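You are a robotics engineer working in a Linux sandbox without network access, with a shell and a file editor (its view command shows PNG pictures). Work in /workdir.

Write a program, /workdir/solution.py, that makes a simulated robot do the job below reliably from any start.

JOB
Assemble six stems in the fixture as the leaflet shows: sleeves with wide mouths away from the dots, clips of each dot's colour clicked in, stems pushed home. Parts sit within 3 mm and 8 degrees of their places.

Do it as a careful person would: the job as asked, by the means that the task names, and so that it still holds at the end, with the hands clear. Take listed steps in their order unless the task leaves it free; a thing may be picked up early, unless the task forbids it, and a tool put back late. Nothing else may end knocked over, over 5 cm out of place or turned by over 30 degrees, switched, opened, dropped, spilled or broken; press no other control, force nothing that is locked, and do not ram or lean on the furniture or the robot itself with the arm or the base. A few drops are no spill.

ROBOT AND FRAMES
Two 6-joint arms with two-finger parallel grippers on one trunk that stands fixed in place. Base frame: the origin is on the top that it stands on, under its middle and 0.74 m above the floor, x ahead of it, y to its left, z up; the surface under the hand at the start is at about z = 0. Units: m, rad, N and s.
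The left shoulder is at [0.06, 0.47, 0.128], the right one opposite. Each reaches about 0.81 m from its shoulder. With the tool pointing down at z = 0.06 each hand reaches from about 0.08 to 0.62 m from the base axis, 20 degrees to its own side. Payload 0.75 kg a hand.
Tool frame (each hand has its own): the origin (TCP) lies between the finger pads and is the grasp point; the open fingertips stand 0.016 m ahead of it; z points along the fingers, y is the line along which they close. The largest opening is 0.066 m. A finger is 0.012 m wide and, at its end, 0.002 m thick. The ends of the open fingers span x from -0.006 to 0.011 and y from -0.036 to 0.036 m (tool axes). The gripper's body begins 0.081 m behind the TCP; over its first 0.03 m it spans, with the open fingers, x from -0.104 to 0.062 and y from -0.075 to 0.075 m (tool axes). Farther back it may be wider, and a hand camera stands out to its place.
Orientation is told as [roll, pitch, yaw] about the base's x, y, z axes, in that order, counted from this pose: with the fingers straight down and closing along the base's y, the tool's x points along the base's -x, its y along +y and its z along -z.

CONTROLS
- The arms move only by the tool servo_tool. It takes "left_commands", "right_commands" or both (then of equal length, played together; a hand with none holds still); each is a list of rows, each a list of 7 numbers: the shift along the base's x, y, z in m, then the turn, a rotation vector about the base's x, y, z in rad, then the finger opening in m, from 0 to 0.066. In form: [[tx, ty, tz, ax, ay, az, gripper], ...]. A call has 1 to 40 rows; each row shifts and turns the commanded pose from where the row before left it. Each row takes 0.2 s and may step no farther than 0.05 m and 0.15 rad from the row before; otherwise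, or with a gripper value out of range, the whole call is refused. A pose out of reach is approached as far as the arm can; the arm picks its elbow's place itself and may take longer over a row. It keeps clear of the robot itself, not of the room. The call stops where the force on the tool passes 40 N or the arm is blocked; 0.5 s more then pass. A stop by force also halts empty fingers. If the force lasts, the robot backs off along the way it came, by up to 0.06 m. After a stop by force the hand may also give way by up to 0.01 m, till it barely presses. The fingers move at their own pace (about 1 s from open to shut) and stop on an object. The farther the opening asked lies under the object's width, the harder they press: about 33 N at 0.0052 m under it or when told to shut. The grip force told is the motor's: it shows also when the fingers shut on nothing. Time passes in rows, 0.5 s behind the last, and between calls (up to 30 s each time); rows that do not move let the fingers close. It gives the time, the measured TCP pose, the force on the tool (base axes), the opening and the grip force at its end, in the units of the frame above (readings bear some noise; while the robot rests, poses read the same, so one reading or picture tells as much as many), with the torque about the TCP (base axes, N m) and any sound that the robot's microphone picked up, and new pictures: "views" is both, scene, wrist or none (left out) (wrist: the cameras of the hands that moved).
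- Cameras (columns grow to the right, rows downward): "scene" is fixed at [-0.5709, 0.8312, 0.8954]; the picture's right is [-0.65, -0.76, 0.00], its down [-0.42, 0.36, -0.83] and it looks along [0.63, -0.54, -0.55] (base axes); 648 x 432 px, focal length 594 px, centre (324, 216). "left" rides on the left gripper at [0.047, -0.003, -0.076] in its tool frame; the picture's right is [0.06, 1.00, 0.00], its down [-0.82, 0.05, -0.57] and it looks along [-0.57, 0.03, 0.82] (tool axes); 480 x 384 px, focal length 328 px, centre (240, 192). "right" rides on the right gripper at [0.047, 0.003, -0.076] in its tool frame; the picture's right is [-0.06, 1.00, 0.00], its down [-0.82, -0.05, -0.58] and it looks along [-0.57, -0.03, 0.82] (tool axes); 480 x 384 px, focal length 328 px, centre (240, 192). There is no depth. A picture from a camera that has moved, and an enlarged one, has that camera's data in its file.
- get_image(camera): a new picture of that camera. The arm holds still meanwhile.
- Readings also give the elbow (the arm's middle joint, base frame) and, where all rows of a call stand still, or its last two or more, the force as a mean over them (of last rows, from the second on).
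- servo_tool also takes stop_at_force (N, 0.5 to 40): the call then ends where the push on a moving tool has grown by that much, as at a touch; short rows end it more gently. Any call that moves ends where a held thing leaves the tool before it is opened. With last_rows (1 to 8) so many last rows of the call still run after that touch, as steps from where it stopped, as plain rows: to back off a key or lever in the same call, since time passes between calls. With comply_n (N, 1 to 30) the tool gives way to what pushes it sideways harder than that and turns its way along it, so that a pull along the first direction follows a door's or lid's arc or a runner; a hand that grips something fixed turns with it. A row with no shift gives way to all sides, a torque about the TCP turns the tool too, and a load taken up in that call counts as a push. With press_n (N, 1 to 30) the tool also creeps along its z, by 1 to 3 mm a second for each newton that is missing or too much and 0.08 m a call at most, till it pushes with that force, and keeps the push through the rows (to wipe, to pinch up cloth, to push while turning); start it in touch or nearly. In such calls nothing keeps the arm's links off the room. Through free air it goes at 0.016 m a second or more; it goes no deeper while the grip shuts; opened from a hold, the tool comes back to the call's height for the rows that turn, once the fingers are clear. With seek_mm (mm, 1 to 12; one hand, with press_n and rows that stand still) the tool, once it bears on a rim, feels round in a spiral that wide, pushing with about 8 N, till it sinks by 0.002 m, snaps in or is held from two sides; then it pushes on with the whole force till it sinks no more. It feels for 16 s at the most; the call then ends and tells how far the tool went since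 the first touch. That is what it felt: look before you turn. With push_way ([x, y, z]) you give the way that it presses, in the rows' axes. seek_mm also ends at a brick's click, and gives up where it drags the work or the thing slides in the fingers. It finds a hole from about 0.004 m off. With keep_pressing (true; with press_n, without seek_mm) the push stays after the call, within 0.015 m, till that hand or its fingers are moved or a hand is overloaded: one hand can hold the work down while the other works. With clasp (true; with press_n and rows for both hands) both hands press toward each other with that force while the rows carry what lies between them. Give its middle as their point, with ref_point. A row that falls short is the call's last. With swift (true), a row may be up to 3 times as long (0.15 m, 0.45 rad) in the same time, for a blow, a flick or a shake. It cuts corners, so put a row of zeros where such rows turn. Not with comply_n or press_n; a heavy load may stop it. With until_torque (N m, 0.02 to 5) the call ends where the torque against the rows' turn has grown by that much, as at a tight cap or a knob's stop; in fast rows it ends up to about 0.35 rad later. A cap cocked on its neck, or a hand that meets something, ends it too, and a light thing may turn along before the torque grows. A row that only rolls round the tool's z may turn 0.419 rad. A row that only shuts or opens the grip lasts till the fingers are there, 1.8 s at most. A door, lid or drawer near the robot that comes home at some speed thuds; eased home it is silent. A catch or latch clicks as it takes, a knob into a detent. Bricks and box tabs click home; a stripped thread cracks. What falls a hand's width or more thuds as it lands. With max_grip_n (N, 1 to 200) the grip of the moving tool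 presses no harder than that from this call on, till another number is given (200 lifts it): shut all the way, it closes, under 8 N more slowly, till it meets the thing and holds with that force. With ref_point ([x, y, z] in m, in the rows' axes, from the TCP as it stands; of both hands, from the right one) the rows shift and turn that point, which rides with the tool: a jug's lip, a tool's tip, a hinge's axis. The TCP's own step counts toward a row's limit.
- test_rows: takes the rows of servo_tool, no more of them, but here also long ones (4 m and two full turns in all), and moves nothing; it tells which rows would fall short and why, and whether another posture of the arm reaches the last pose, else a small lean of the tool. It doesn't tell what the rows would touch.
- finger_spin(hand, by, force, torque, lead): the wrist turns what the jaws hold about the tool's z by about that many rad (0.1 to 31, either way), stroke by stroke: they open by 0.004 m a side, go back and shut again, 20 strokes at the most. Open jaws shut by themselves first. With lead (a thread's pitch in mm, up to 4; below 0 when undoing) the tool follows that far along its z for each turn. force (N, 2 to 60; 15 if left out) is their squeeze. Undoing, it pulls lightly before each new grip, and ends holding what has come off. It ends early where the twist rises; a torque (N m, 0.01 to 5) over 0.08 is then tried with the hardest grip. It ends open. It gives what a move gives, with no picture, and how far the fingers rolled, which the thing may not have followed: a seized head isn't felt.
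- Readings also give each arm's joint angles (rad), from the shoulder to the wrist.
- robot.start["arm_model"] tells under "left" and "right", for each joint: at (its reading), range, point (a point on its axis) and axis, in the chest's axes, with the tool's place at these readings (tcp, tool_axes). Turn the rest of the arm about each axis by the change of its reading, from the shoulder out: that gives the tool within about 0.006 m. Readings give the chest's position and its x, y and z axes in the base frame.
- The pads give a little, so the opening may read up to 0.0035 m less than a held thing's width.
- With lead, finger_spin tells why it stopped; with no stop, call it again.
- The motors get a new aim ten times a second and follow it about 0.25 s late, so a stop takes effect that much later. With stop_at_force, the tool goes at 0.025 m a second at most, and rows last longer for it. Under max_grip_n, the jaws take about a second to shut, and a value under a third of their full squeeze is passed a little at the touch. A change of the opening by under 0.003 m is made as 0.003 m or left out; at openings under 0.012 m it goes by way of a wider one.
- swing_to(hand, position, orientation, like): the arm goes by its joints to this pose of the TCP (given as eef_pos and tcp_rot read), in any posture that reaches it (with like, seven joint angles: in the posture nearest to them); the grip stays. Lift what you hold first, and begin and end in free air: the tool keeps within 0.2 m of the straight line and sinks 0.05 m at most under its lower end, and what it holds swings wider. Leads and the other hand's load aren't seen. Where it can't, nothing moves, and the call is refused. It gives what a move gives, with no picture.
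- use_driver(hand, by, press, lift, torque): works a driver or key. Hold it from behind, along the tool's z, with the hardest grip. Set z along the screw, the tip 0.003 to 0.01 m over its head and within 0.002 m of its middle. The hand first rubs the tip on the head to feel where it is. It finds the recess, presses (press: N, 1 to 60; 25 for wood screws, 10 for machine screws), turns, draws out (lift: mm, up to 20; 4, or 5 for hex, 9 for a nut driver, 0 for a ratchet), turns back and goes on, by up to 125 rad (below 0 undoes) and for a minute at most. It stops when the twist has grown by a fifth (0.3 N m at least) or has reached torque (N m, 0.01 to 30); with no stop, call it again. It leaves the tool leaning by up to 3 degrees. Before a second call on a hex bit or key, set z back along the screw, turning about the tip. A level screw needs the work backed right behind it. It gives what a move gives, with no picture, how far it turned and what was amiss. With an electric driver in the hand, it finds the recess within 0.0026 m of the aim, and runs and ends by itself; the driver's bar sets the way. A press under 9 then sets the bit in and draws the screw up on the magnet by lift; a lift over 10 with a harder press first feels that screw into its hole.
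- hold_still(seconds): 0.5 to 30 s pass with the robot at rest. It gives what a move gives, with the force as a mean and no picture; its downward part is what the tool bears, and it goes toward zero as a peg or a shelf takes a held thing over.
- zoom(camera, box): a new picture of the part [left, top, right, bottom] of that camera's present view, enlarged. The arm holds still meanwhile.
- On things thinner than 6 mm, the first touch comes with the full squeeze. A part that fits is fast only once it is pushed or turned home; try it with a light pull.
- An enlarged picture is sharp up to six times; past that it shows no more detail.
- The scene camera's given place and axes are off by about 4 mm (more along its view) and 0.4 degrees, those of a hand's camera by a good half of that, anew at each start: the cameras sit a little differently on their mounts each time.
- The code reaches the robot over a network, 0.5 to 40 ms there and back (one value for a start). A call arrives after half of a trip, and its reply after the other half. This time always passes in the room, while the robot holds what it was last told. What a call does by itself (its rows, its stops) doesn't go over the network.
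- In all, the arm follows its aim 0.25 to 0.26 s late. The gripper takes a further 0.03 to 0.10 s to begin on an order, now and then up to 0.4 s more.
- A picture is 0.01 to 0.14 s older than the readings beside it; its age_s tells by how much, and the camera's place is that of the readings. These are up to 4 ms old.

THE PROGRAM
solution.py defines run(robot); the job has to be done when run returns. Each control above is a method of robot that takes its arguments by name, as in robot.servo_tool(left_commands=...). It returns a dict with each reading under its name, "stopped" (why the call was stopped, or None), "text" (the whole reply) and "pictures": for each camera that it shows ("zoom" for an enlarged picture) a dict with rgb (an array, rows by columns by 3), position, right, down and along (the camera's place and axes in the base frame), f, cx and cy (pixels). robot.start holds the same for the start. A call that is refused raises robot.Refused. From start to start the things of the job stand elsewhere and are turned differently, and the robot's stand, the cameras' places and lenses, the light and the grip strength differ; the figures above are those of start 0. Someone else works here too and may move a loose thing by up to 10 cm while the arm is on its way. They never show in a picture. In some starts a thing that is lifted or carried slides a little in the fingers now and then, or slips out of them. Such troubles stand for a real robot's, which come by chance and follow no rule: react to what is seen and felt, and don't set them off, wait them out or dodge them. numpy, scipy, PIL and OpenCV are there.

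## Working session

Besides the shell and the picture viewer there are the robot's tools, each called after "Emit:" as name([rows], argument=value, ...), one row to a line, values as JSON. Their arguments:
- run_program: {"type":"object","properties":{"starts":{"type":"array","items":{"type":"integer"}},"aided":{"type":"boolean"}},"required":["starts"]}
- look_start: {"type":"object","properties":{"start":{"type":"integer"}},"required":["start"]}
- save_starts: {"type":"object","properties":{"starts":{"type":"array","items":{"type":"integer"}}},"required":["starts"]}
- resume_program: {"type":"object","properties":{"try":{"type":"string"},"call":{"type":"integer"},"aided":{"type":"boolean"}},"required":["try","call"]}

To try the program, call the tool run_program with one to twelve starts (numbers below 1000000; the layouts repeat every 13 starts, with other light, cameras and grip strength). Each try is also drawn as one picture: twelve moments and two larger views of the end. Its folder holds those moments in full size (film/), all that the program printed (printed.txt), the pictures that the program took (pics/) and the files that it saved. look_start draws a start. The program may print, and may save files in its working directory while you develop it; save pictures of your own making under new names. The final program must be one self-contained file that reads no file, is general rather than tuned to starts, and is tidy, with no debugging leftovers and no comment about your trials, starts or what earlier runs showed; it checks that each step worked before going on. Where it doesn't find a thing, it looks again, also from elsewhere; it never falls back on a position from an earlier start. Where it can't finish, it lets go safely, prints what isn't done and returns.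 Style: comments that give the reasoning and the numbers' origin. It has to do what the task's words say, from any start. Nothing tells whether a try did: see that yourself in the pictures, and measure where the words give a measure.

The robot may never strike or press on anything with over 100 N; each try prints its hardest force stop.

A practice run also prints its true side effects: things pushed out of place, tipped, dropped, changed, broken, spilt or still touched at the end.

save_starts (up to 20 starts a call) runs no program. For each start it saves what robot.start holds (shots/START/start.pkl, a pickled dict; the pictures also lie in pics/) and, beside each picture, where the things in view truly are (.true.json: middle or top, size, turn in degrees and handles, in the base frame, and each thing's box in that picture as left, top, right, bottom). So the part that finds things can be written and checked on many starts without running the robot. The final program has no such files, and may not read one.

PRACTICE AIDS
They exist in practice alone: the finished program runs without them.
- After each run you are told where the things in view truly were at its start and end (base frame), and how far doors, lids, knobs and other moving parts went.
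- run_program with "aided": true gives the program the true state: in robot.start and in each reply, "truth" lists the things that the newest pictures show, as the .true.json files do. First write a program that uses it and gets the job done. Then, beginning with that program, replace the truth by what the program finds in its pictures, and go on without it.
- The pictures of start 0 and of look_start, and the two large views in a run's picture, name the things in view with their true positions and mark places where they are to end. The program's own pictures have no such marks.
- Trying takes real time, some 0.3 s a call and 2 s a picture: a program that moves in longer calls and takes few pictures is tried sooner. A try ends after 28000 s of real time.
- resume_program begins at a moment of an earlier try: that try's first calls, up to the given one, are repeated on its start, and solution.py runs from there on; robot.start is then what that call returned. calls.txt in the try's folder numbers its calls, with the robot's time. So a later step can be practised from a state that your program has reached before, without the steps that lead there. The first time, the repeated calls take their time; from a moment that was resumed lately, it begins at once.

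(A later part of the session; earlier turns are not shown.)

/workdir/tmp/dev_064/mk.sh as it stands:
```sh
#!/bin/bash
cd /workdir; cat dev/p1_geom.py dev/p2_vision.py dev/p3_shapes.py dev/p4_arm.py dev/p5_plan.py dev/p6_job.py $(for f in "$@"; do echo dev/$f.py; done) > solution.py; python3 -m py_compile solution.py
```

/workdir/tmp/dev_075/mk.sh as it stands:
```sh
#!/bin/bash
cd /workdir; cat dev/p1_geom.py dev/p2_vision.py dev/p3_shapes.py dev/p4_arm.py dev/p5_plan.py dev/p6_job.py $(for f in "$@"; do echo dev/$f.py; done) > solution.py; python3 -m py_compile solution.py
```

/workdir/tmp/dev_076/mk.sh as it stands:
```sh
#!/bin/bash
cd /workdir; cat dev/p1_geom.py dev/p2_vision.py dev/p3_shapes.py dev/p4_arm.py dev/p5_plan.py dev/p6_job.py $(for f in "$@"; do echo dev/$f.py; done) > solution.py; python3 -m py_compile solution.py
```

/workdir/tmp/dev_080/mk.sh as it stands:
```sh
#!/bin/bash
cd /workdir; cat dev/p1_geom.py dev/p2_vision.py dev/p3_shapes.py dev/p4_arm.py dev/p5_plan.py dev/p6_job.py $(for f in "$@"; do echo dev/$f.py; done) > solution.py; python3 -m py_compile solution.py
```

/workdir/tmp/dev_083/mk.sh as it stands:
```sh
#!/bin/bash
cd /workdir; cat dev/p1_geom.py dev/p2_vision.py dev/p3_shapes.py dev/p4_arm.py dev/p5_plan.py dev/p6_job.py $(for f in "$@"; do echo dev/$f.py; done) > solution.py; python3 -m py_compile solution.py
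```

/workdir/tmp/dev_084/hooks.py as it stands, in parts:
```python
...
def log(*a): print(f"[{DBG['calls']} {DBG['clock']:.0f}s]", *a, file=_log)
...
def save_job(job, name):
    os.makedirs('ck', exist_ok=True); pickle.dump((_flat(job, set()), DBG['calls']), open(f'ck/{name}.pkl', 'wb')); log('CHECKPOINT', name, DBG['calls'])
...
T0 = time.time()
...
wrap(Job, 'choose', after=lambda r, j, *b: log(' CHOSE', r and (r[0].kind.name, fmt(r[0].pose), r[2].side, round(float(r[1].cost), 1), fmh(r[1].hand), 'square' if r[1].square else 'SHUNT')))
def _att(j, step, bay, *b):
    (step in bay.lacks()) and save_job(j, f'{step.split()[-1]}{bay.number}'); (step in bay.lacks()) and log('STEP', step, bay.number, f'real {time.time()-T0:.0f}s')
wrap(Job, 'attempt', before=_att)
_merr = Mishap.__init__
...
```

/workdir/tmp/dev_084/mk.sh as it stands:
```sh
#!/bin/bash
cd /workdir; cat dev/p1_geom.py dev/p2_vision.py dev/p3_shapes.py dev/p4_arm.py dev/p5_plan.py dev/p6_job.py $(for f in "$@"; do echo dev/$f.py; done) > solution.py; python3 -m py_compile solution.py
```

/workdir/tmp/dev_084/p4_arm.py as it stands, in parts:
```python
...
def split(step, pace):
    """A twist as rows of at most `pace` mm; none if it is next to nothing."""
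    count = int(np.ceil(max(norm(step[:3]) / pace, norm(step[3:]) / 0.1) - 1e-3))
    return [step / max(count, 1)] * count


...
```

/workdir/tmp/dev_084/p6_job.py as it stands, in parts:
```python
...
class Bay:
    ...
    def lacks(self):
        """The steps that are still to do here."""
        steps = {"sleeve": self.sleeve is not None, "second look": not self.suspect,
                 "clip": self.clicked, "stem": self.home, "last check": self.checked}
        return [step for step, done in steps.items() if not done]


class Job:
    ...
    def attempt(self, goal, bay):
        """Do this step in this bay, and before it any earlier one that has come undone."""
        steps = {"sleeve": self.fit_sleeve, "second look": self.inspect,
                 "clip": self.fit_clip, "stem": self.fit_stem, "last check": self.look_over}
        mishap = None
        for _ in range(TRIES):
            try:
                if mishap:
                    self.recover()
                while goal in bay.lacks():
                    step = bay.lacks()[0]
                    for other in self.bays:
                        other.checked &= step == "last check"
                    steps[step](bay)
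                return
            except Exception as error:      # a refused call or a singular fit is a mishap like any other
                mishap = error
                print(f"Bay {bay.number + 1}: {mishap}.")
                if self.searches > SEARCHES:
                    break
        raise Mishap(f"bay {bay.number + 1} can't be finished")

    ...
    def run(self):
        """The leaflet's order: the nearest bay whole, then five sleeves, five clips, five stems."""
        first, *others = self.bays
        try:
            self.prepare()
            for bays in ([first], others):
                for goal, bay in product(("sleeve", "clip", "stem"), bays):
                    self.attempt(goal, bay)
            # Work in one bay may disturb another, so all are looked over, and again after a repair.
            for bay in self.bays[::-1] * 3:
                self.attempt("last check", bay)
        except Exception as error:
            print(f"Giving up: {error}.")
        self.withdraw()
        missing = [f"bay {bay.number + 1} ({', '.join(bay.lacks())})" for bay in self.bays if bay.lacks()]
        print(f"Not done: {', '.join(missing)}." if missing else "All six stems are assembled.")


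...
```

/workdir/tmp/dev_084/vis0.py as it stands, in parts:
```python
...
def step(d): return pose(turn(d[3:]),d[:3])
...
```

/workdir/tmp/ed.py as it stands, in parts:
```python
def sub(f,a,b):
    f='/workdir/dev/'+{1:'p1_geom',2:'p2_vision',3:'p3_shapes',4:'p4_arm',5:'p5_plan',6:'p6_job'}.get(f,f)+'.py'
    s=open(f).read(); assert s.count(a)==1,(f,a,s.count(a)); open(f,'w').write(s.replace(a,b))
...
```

View /workdir/tmp/a.png

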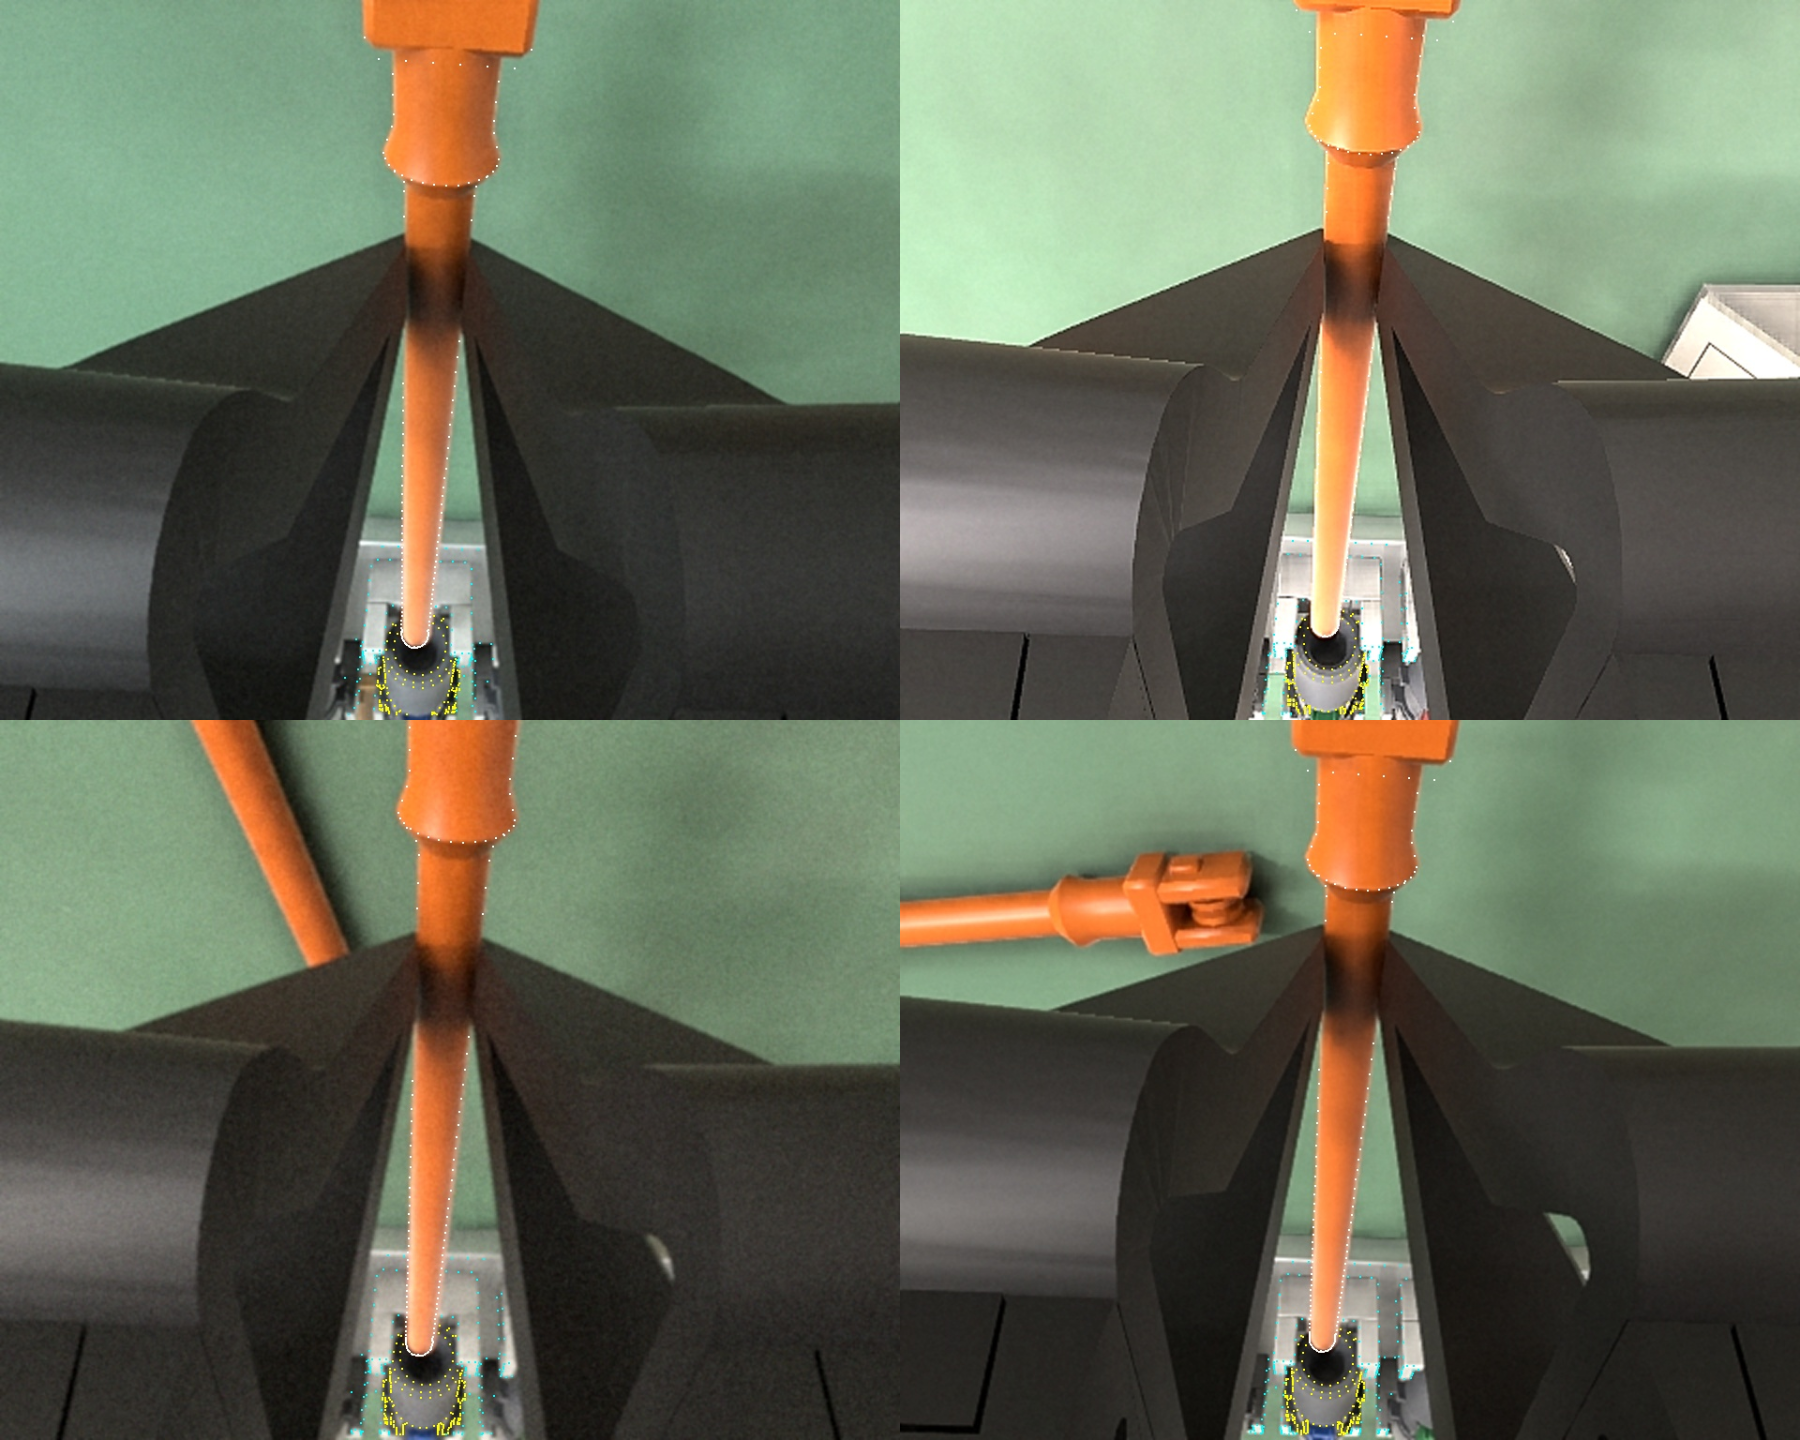

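```bash
cd /workdir; cat tmp/jit.py; awk -F'[][ ]' '{n=$2+0; if (n>=668 && n<=700) print}' runs/084_start312/log.txt | grep -v match | cut -c1-150
```

```text
import re, sys, glob, pickle, numpy as np
from scipy.spatial.transform import Rotation as Ro
np.set_printoptions(suppress=True, precision=1, linewidth=200)
def num(s): return [float(x) for x in re.findall(r'-?\d+\.?\d*', s)]
E = lambda e: Ro.from_euler('xyz', e, degrees=True).as_matrix()
rows = []
for f in sorted(sum([glob.glob(f'runs/{a}_start*/log.txt') for a in sys.argv[1:]], [])):
    raw = {}; g = open(f.replace('log.txt', 'raw.pkl'), 'rb')
    while True:
        try: n, k, r = pickle.load(g); raw[n] = r
        except EOFError: break
    L = [l.rstrip() for l in open(f) if '   match' not in l]
    for i, l in enumerate(L):
        if '  held' in l and i + 12 < len(L) and 'located' in L[i+1] and 'located' in L[i+2] and ' go (' in L[i+4] and 'NONE' not in l + L[i+2]:
            h = num(L[i+2].split('hand')[1]); n = int(l[1:].split()[0])
            if not (150 < h[1] < 260 and h[2] < 50) or n - 1 not in raw: continue
            gos = [L[j] for j in (i+4, i+6, i+8, i+10)]
            if not all(' go (' in x for x in gos): continue
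            R0 = Ro.from_euler('xyz', raw[n-1]['left_tcp_rot']).as_matrix()
            out = []
            for x in gos:
                m = int(x[1:].split()[0]); t = num(x.split(' go ')[1])
                R = Ro.from_euler('xyz', raw[m]['left_tcp_rot']).as_matrix() @ R0.T @ E(h[3:])
                w = Ro.from_matrix(R @ E(t[3:6]).T).as_rotvec()
                lever = np.array([0, -(h[1] - 68), 3])
                o = np.array(t[6:9]) + np.cross(w, lever)
                out.append([o[0], o[2], t[7], t[6]])
            rows.append((f[5:17], n, round(h[0]), np.array(out)))
A = np.array([r[3] for r in rows]); print(len(A))
for k, name in enumerate(('-60', '-53', '-46', '-38')):
    print(name, 'mean', A[:, k].mean(0), 'std', A[:, k].std(0), 'r95', np.percentile(np.hypot(A[:, k, 0], A[:, k, 1]), [50, 90, 99]))
for r in rows:
    if r[3][2:, 2].max() > 2.5 or np.hypot(*r[3][1:3, :2].T).max() > 3.5: print(*r[:3], *r[3][:, :3])
for b in (-120, -72, -24, 24, 72, 120):
    B = np.array([r[3] for r in rows if abs(r[2] - b) < 20]); print(b, len(B), B[:, :3, 0].std(0), B[:, :3, 1].std(0), B[:, :3, 0].mean(0), B[:, :3, 1].mean(0))
[668 1078s]   held (48.0,0.0,-4.7|0.0,12.2,0.0) -> (49.5,-0.2,-5.2|0.1,13.1,0.0)
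[668 1078s]   located (0.0,0.0,0.0|0.0,0.0,0.0) score 0.67 hand (-71.3,223.9,37.4|0.0,-13.0,-90.6)
[668 1078s]   located (-71.1,-0.4,43.1|0.4,-1.2,-89.9) score 0.63 hand (-71.3,223.8,37.4|0.0,-13.0,-90.7)
[669 1079s]   l 3 [-0.5 -6.1  1.5] g0  -> [295.  228.3  53.4] F [-2.9, 4.2, 0.5] w8.0 
[669 1079s]   go (-71.2,217.0,39.0|-0.1,-13.1,-90.0) off [-0.2  0.4 -0.4]
[670 1081s]   l 3 [ 0.9 -8.1  0.3] g0  -> [294.4 218.7  53.9] F [-4.8, 4.2, 0.4] w8.0 
[670 1081s]   go (-71.2,210.0,39.0|-0.1,-13.1,-90.0) off [-0.9 -2.5  0.3]
[671 1082s]   l 2 [ 1.  -4.4 -0.4] g0  -> [296.  216.5  54. ] F [-4.0, 5.9, 0.8] w8.0 
[671 1082s]   go (-71.2,203.0,39.0|-0.1,-13.1,-90.0) off [0.7 2.3 0.5]
[672 1083s]   l 4 [ 0.3 -7.2 -1.1] g0  -> [299.1 216.5  49.7] F [-5.9, 10.9, -0.5] w8.0 
[672 1083s]   go (-71.2,195.0,38.0|-0.1,-13.1,-90.0) off [ 3.6 10.4 -2.9]
[673 1084s]   l 4 [-1.7 24.4  4.7] g0  -> [295.4 228.3  55.5] F [5.2, -4.6, -1.7] w8.0 
[673 1084s]   go (-71.2,217.3,39.0|-0.1,-13.1,-90.0) off [0.5 0.1 2. ]
[674 1085s]   l 4 [-0.7 14.3 -1.8] g0  -> [295.3 243.7  54.7] F [4.2, -3.7, -1.6] w8.0 
[674 1085s]   go (-71.2,232.3,39.0|-0.1,-13.1,-90.0) off [0.8 1.1 1.2]
[674 1085s] MISHAP the stem is stuck
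[675 1087s]   l 5 [ 4.2  9.8 52.8] g0  -> [297.2 253.9 103.3] F [0.3, -0.4, -4.0] w8.0 
[675 1087s]   go (-70.5,245.4,90.0|0.1,-13.5,-90.1) off [ 1.6 -2.1 -0.9]
[676 1089s]   l 7 [-36.8  14.2  -3.7] g0  -> [265.7 267.6 105.7] F [4.7, -3.4, 0.4] w8.0 
[676 1089s]   go (-104.0,255.1,90.0|-0.1,-13.1,-60.2) off [ 1.5 -0.1  2.7]
[677 1091s]   l 7 [  5.4 -14.7 -78.9] g0  -> [270.1 253.1  29.7] F [1.6, 0.2, 3.3] w8.0 
[677 1091s]   go (-95.9,240.7,18.9|-0.1,-13.1,-60.2) off [-1.6  0.1 -2.3]
[678 1092s]   l 4 [ 8.6 -6.3 -5.5] g0  -> [272.6 249.1  21.6] F [-4.4, 3.5, 1.3] w8.0 
[678 1092s]   go (-93.6,236.8,7.9|-0.1,-13.1,-60.2) off [-1.3  0.2  0.5]
[679 1094s]   l 4 [-2.4  3.2 -8.5] g0  -> [274.6 247.6  16.9] F [0.1, -1.1, 4.7] w8.0 
[679 1094s]   go (-93.6,236.8,2.9|-0.1,-13.1,-60.2) off [ 0.9 -1.2  0.8]
[680 1094s]   l 2 [-0.9  1.1 -3.7] g0  -> [274.5 247.6  14.5] F [-0.3, -1.3, 10.2] w8.0 
[680 1094s]   go (-93.6,236.8,-0.1|-0.3,-12.8,-60.2) off [ 0.8 -1.1  1.4]
[681 1095s]   l 1 [ 2.7 -4.3  6.4] g0  -> [274.4 247.5  14.5] F [-1.8, 1.2, 1.4] w8.0 
[682 1096s]   l 1 [ 0.3 -0.2  0.1] g0  -> [275.2 247.   14.8] F [0.5, -2.0, 1.0] w8.0 
[683 1097s]   l 1 [0. 0. 0.] g26 {'max_grip_n': 200} -> [275.6 247.1  14.8] F [0.5, 0.1, -0.7] w26.0 
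[684 1098s]   l 4 [ 0.8  4.7 33.4] g26  -> [273.1 253.8  43.3] F [-0.3, 0.2, -3.7] w26.0 
[684 1098s]   go (-95.0,241.3,30.9|-0.0,-13.6,-60.8) off [ 0.7  0.3 -0.5]
[685 1100s]   l 5 [-6.8 12.8 59.3] g26  -> [267.6 264.1 103. ] F [-0.7, -0.1, -3.3] w26.0 
[685 1100s]   go (-101.5,254.0,90.0|0.2,-13.5,-61.0) off [ 1.2 -2.5  0.3]
[686 1102s]   l 8 [  27.8 -176.2   -7.1] g26  -> [300.4  91.4  95.7] F [-3.9, 5.7, -0.6] w26.0 
[686 1102s]   go (-71.2,74.6,90.0|0.0,-20.0,-89.9) off [ 3.4  2.1 -6. ]
[687 1103s]   l 4 [ -1.  -31.2   5.5] g66  -> [299.8  59.9 102.2] F [-3.6, 6.7, -1.6] w66.0 
[687 1103s]   go (-70.0,44.6,90.0|-0.5,-19.5,-89.5) off [0.7 0.1 0.8]
[688 1103s]   located (0.0,0.0,0.0|0.0,0.0,0.0) score 0.79 hand (-69.4,44.7,90.6|-0.5,-19.3,-89.8)
[688 1103s]   located (-71.4,-0.6,42.7|2.1,-0.0,-90.3) score 0.62 hand (-69.4,44.7,90.6|-0.5,-19.3,-89.8)
[688 1103s]  CHOSE ('stem', '(-69.3,193.8,5.5|0.0,0.0,-60.2)', 'left', 1.5, '(-48.3,0.0,-3.0|0.0,-12.0,0.0)', 'square')
[689 1108s]   l 9 [-33.  208.8   6.6] g66  -> [265.4 265.7 113. ] F [2.9, -3.5, 0.2] w66.0 
[689 1108s]   go (-102.5,251.9,90.0|0.0,-12.0,-60.2) off [-0.5  1.1 10.1]
[690 1108s]   located (-69.0,195.1,5.5|0.0,0.1,-60.4) score 0.79 hand (-103.0,253.0,100.3|0.9,-12.7,-60.6)
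[691 1110s]   l 5 [  6.8 -11.6 -73.2] g66  -> [273.7 254.3  44.3] F [0.8, -0.1, 3.3] w66.0 
[691 1110s]   go (-95.9,242.6,31.9|0.0,-12.0,-60.4) off [ 1.6 -0.5 -0.8]
[692 1110s]   located (-69.2,195.7,5.5|-0.0,0.4,-60.5) score 0.77 hand (-94.3,242.1,31.0|-0.1,-12.0,-59.7)
[692 1110s] MISHAP INJECTED before _fgo<close_on<pick<fetch
[693 1112s]   l 6 [-1.7  7.7 67.4] g26  -> [265.8 261.4 102.1] F [1.3, -0.1, -3.4] w26.0 
[693 1112s]   go (-100.5,252.9,90.0|-0.1,-12.0,-59.7) off [-2.3 -4.1 -1.1]
[693 1112s]  CHOSE ('stem', '(-69.2,195.7,5.5|0.0,0.0,-60.5)', 'left', 4.0, '(-11.2,0.0,-3.5|0.0,-6.0,0.0)', 'square')
[694 1114s]   l 5 [ 23.5 -36.9  -3. ] g66  -> [291.8 226.9 103.2] F [-3.8, 5.1, -1.3] w66.0 
[694 1114s]   go (-79.3,213.5,90.0|-0.0,-6.0,-60.5) off [ 1.1  1.3 -1.2]
[695 1114s]   located (-69.3,195.0,5.5|0.0,0.0,-60.5) score 0.86 hand (-78.2,214.8,88.7|0.3,-6.3,-60.2)
[696 1116s]   l 5 [ -0.9  -5.4 -60.3] g66  -> [294.7 219.6  46.6] F [1.7, -0.3, 3.0] w66.0 
[696 1116s]   go (-76.3,207.4,31.9|-0.0,-6.0,-60.5) off [1.1 0.2 0. ]
[697 1116s]   located (-69.5,195.8,5.5|-0.0,0.2,-60.5) score 0.88 hand (-75.2,207.6,31.7|-0.3,-5.8,-60.5)
[698 1118s]   l 4 [ -0.5  -0.2 -13.8] g26  -> [293.9 220.1  33.1] F [1.2, -0.3, 2.8] w26.0 
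[698 1118s]   go (-75.8,207.0,17.9|0.0,-6.0,-60.5) off [-0.1  1.   0.3]
[699 1119s]   l 3 [ 0.1 -1.9 -7.3] g26  -> [294.7 218.1  25.3] F [1.7, -0.7, 2.7] w26.0 
[699 1119s]   go (-75.5,206.4,11.0|0.0,-6.0,-60.5) off [ 0.5 -0.4 -0.4]
[700 1120s]   l 2 [ 0.1 -0.2 -2. ] g26  -> [294.7 218.   23.1] F [0.7, 1.9, 2.5] w26.0 
[700 1120s]   go (-74.9,205.8,8.5|0.0,-6.3,-60.3) off [-0.1  0.1 -0.2]
```

```bash
cd /workdir; python3 tmp/jit.py 083 084; echo; python3 tmp/jit.py 075 080
```

```text
139
-60 mean [ 0.3 -0.4  0.4  0.4] std [1.1 0.9 0.9 0.9] r95 [1.2 2.3 3.2]
-53 mean [ 0.1 -0.1  0.  -0. ] std [1.  0.8 0.7 0.9] r95 [1.1 2.  3.2]
-46 mean [ 0.  -0.2  0.3  0. ] std [0.9 0.7 0.8 0.8] r95 [1.  1.9 2.6]
-38 mean [ 0.3 -0.5  0.5  0.2] std [1.2 1.2 1.8 1. ] r95 [1.3 2.3 6.4]
083_start317 146 -121 [ 0.  -0.1 -0.1] [ 1.4  0.4 -0.4] [ 0.6 -1.4  1.1] [-0.2 -0.8  2.9]
084_start312 668 -71 [ 0.4 -2.1  0.4] [ 0.1 -0.6 -2.5] [1.7 0.5 2.3] [ 3.7 -6.4 10.4]
084_start317 697 72 [ 0.8 -0.5 -0.1] [ 0.5 -1.6  0.3] [0.9 1.6 2. ] [ 4.3 -3.4  9.8]
084_start321 727 26 [-1.7 -1.3  1.2] [ 2.   2.  -0.1] [ 1.5 -0.5  2.5] [ 5.4 -4.4 10.5]
084_start322 726 -73 [-1.4 -0.3  0.3] [ 0.2 -0.5 -1.5] [0.6 1.8 0.6] [ 3.2 -3.7  8.3]
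084_start322 877 28 [ 0.5 -1.4  0. ] [ 1.2 -0.7 -0.1] [-1.   1.4  3. ] [-1.2  1.   1.3]
084_start323 710 26 [-1.5 -0.2  1.7] [ 1.   0.6 -0.4] [ 3.2 -1.   5. ] [-0.  -1.9  0.1]
-120 23 [0.8 0.8 0.8] [1.2 1.  0.7] [ 0.2 -0.   0.3] [-0.5 -0.1 -0.2]
-72 23 [0.8 0.7 1. ] [0.9 0.7 0.7] [-0.2  0.2  0.1] [-0.4 -0.3 -0. ]
-24 24 [0.9 0.9 0.6] [0.8 0.8 0.8] [ 0.4 -0.1  0.1] [-0.6 -0.2 -0.2]
24 23 [1.2 1.  1.1] [0.7 0.9 0.8] [ 0.   0.5 -0.1] [-0.3 -0.1 -0.2]
72 24 [1.2 1.  0.9] [0.8 0.7 0.7] [ 1.2 -0.3 -0.2] [-0.4 -0.2 -0.1]
120 22 [1.1 1.4 1.1] [1.  1.  0.7] [ 0.3  0.2 -0.1] [-0.4  0.  -0.4]

121
-60 mean [ 0.5 -0.5  0.4  0.4] std [1.1 1.  0.8 0.9] r95 [1.4 2.5 3.6]
-53 mean [ 0.  -0.1  0.   0. ] std [0.9 0.8 0.8 0.7] r95 [1.1 1.8 2.5]
-46 mean [ 0.1 -0.2  0.3  0.1] std [0.9 0.7 0.7 0.8] r95 [1.  1.9 2.2]
-38 mean [ 0.1 -0.2  0.2  0.1] std [1.  1.  1.2 0.8] r95 [1.1 1.8 2.5]
080_start311 673 -24 [-0.1 -0.9  0.3] [ 0.3 -0.2  0.8] [ 3.1 -0.7  3. ] [ 5.6 -5.5 10.7]
-120 20 [1.  0.8 0.8] [0.8 0.7 0.7] [ 0.4 -0.4  0.6] [-0.3 -0.3 -0.2]
-72 20 [1.1 0.7 0.8] [0.9 0.8 0.8] [ 0.8  0.  -0. ] [-0.7 -0.3 -0.2]
-24 21 [1.2 0.9 1. ] [1.  1.  0.7] [ 0.3 -0.1  0.3] [-0.5 -0.2 -0.2]
24 20 [1.2 0.8 0.7] [0.8 0.6 0.8] [ 0.6  0.2 -0.3] [-0.4  0.3 -0.5]
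72 20 [1. 1. 1.] [1.  0.8 0.6] [ 0.6  0.1 -0.1] [-0.4 -0.3 -0.1]
120 20 [1.  1.1 0.8] [1.3 1.  0.6] [0.3 0.2 0. ] [-0.6  0.  -0.1]
```

```bash
cd /workdir; grep -v "match" runs/084_start319/log.txt | grep -B12 -A3 "does not sit\|did not get there" | cut -c1-230 | head -70
```

```text
[129 242s]  known [('red clip', [-104, -206], -96, 0, 0.7), ('sleeve', [159, -280], -167, 0, 0.64), ('sleeve', [113, -426], 1, 0, 0.65), ('sleeve', [-10, -416], 57, 0, 0.61), ('sleeve', [26, -189], -86, 0, 0.68), ('green clip', [-
[129 242s]  CHOSE ('stem', '(-99.2,325.9,5.5|0.0,0.0,-96.0)', 'left', 3.9, '(-48.3,0.0,-3.0|0.0,-12.0,0.0)', 'square')
[129 242s]   VIA None (-86.2,192.7,172.9|-1.4,12.3,179.7) (22.2,272.2,180.1|-0.0,0.0,-134.6)
[130 246s]   l 9 [115.   74.1  10.5] g66  -> [330.1 268.1 197.1] F [-5.0, 3.1, -3.1] w66.1 
[130 246s]   go (22.2,272.2,180.1|-0.0,0.0,-134.6) off [-1.6 -2.7  0.6]
[131 249s]   l 10 [-109.3  123.5  -87.5] g66  -> [222.3 391.  114.3] F [3.2, -0.8, 2.3] w66.1 
[131 249s]   go (-92.2,392.5,90.0|0.0,-12.0,-96.0) off [-0.5  1.   7.2]
[132 249s]   located (-98.4,326.7,5.5|-0.0,0.2,-95.8) score 0.84 hand (-90.2,394.3,100.0|1.6,-11.8,-96.0)
[133 251s]   l 5 [ -2.4 -12.3 -70. ] g66  -> [221.4 380.6  47.5] F [1.8, 0.9, 3.2] w66.1 
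[133 251s]   go (-92.8,381.0,31.9|0.0,-12.0,-95.8) off [0.9 1.3 0.7]
[134 251s]   located (-98.3,326.1,5.5|-0.0,0.3,-95.8) score 0.80 hand (-92.0,382.1,31.2|-0.4,-12.1,-95.4)
[135 252s]   l 3 [ -1.1  -4.  -12.9] g26  -> [221.1 378.1  43.1] F [-0.1, 1.1, 2.5] w25.9 {'left hand out of reach, approached as far as the arm can': "row 2 (row 2: the arm would meet the robot's body; short by 0.007 m and 0.0 ra
[135 252s] MISHAP the left arm did not get there
[136 254s]   l 6 [ 6.1 11.9 67.7] g26  -> [221.1 388.5 103.8] F [-0.5, -0.7, -4.2] w25.9 
[136 254s]   go (-90.4,393.1,90.0|-0.6,-12.4,-95.7) off [-1.6 -1.8 -2.2]
[136 254s]  CHOSE ('stem', '(-98.3,326.1,5.5|0.0,0.0,-95.8)', 'left', 6.9, '(-48.3,0.0,-3.0|0.0,-12.0,0.0)', 'square')
[137 254s]   located (-98.6,326.3,5.5|0.0,0.2,-95.8) score 0.84 hand (-91.9,391.3,87.7|-0.5,-12.6,-96.1)
[138 256s]   l 5 [ -3.9  -9.7 -60.6] g66  -> [223.6 380.6  50.1] F [1.3, 1.3, 3.7] w66.1 
[138 256s]   go (-93.0,380.6,31.9|0.0,-12.0,-95.8) off [3.6 1.3 2. ]
[139 256s]   located (-98.3,326.8,5.5|0.0,0.2,-95.8) score 0.80 hand (-89.7,381.5,33.1|0.2,-12.1,-95.3)
[140 258s]   l 4 [ -3.2  -2.9 -14.9] g26  -> [222.1 378.7  40.9] F [0.6, 0.9, 3.8] w25.9 {'left hand out of reach, approached as far as the arm can': "row 3 (row 3: the arm would meet the robot's body; short by 0.006 m and 0.0 rad
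[140 258s] MISHAP the left arm did not get there
[141 260s]   l 6 [ 5.5 11.9 70.5] g26  -> [220.3 389.2 104.3] F [-0.3, -1.0, -5.1] w25.9 
[141 260s]   go (-89.9,393.2,90.0|-0.2,-11.9,-95.3) off [-2.8 -1.6 -2.3]
[141 260s]  CHOSE ('stem', '(173.9,411.2,5.5|0.0,0.0,-91.3)', 'left', 2.0, '(-48.7,0.0,-3.2|0.0,-9.0,0.0)', 'square')
--
[366 598s]   r 5 [ 3.1  5.  61.9] g0  -> [240.3   3.2 100. ] F [0.3, 0.2, -3.2] w0.0 
[366 598s]   go (-71.3,-7.8,84.7|-2.3,17.3,90.2) off [0.4 1.  2.8]
[366 598s] CHECKPOINT clip2 366
[366 598s] STEP clip 2 real 867s
[367 602s]   r 17 [ 167.4 -425.2  107.5] g66  -> [ 407.4 -419.4  223.3] F [-6.5, -0.5, -4.0] w65.9 
[367 602s]   go (87.6,-425.4,198.2|0.0,0.1,0.7) off [3.1 1.  7.7]
[368 606s]   l 18 [-116.1 -349.4 -112.8] g66  -> [290.   82.5 106.1] F [-4.2, 6.4, 0.0] w66.1 
[368 606s]   go (-24.0,75.0,90.0|0.0,-20.0,-90.0) off [-0.3  2.4 -4.2]
[369 608s]   l 4 [  5.8 -29.3   4. ] g66  -> [295.6  52.6 109.3] F [-3.9, 7.7, -1.5] w66.1 
[369 608s]   go (-18.0,47.0,90.0|-1.3,-20.1,-89.8) off [-0.7  0.5 -1.3]
[370 608s]   located (0.0,0.0,0.0|0.0,0.0,0.0) score 0.83 hand (-19.0,47.3,88.9|-1.2,-19.5,-89.6)
[370 608s]   located (-22.9,-0.5,43.2|7.2,0.1,-90.1) score 0.67 hand (-19.0,47.3,88.9|-1.2,-19.5,-89.6)
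[370 608s] MISHAP the sleeve does not sit in its cradle
[371 611s]   l 3 [ 0.3  0.  12.5] g66  -> [295.1  52.3 110.9] F [0.3, -0.4, -4.1] w66.1 
[371 611s]   go (-19.0,47.6,90.0|-1.2,-19.5,-89.6) off [-0.5 -0.6  0.5]
[371 611s]  CHOSE ('sleeve', '(-22.9,-0.5,43.2|7.2,0.1,-90.1)', 'left', 0.0, '(1.6,0.0,-6.0|0.0,0.0,0.0)', 'square')
```

```bash
cd /workdir; cat > tmp/e7.py <<'E'
import sys; sys.path.insert(0,'/workdir/tmp')
from ed import *
sub(6, '''        steps = {"sleeve": self.sleeve is not None, "second look": not self.suspect,
''', '''        steps = {"sleeve": self.sleeve is not None, "first check": self.sleeve is not None and not self.suspect,
''')
sub(6, '''"second look": self.inspect,''', '''"first check": self.inspect,''')
sub(6, '''product(("sleeve", "clip", "stem"), bays)''', '''product(("first check", "clip", "stem"), bays)''')
sub('hooks', '''def _att(j, step, bay, *b):
    (step in bay.lacks()) and save_job(j, f'{step.split()[-1]}{bay.number}'); (step in bay.lacks()) and log('STEP', step, bay.number, f'real {time.time()-T0:.0f}s')''',
'''def _att(j, step, bay, *b):
    name = step.replace('first check', 'sleeve')
    (step in bay.lacks()) and save_job(j, f'{name.split()[-1]}{bay.number}'); (step in bay.lacks()) and log('STEP', name, bay.number, f'real {time.time()-T0:.0f}s')''')
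E
python3 tmp/e7.py; grep -n "second look\|first check" dev/p*.py; dev/mk.sh hooks
```

```text
dev/p6_job.py:68:        steps = {"sleeve": self.sleeve is not None, "first check": self.sleeve is not None and not self.suspect,
dev/p6_job.py:788:        steps = {"sleeve": self.fit_sleeve, "first check": self.inspect,
dev/p6_job.py:824:                for goal, bay in product(("first check", "clip", "stem"), bays):
```

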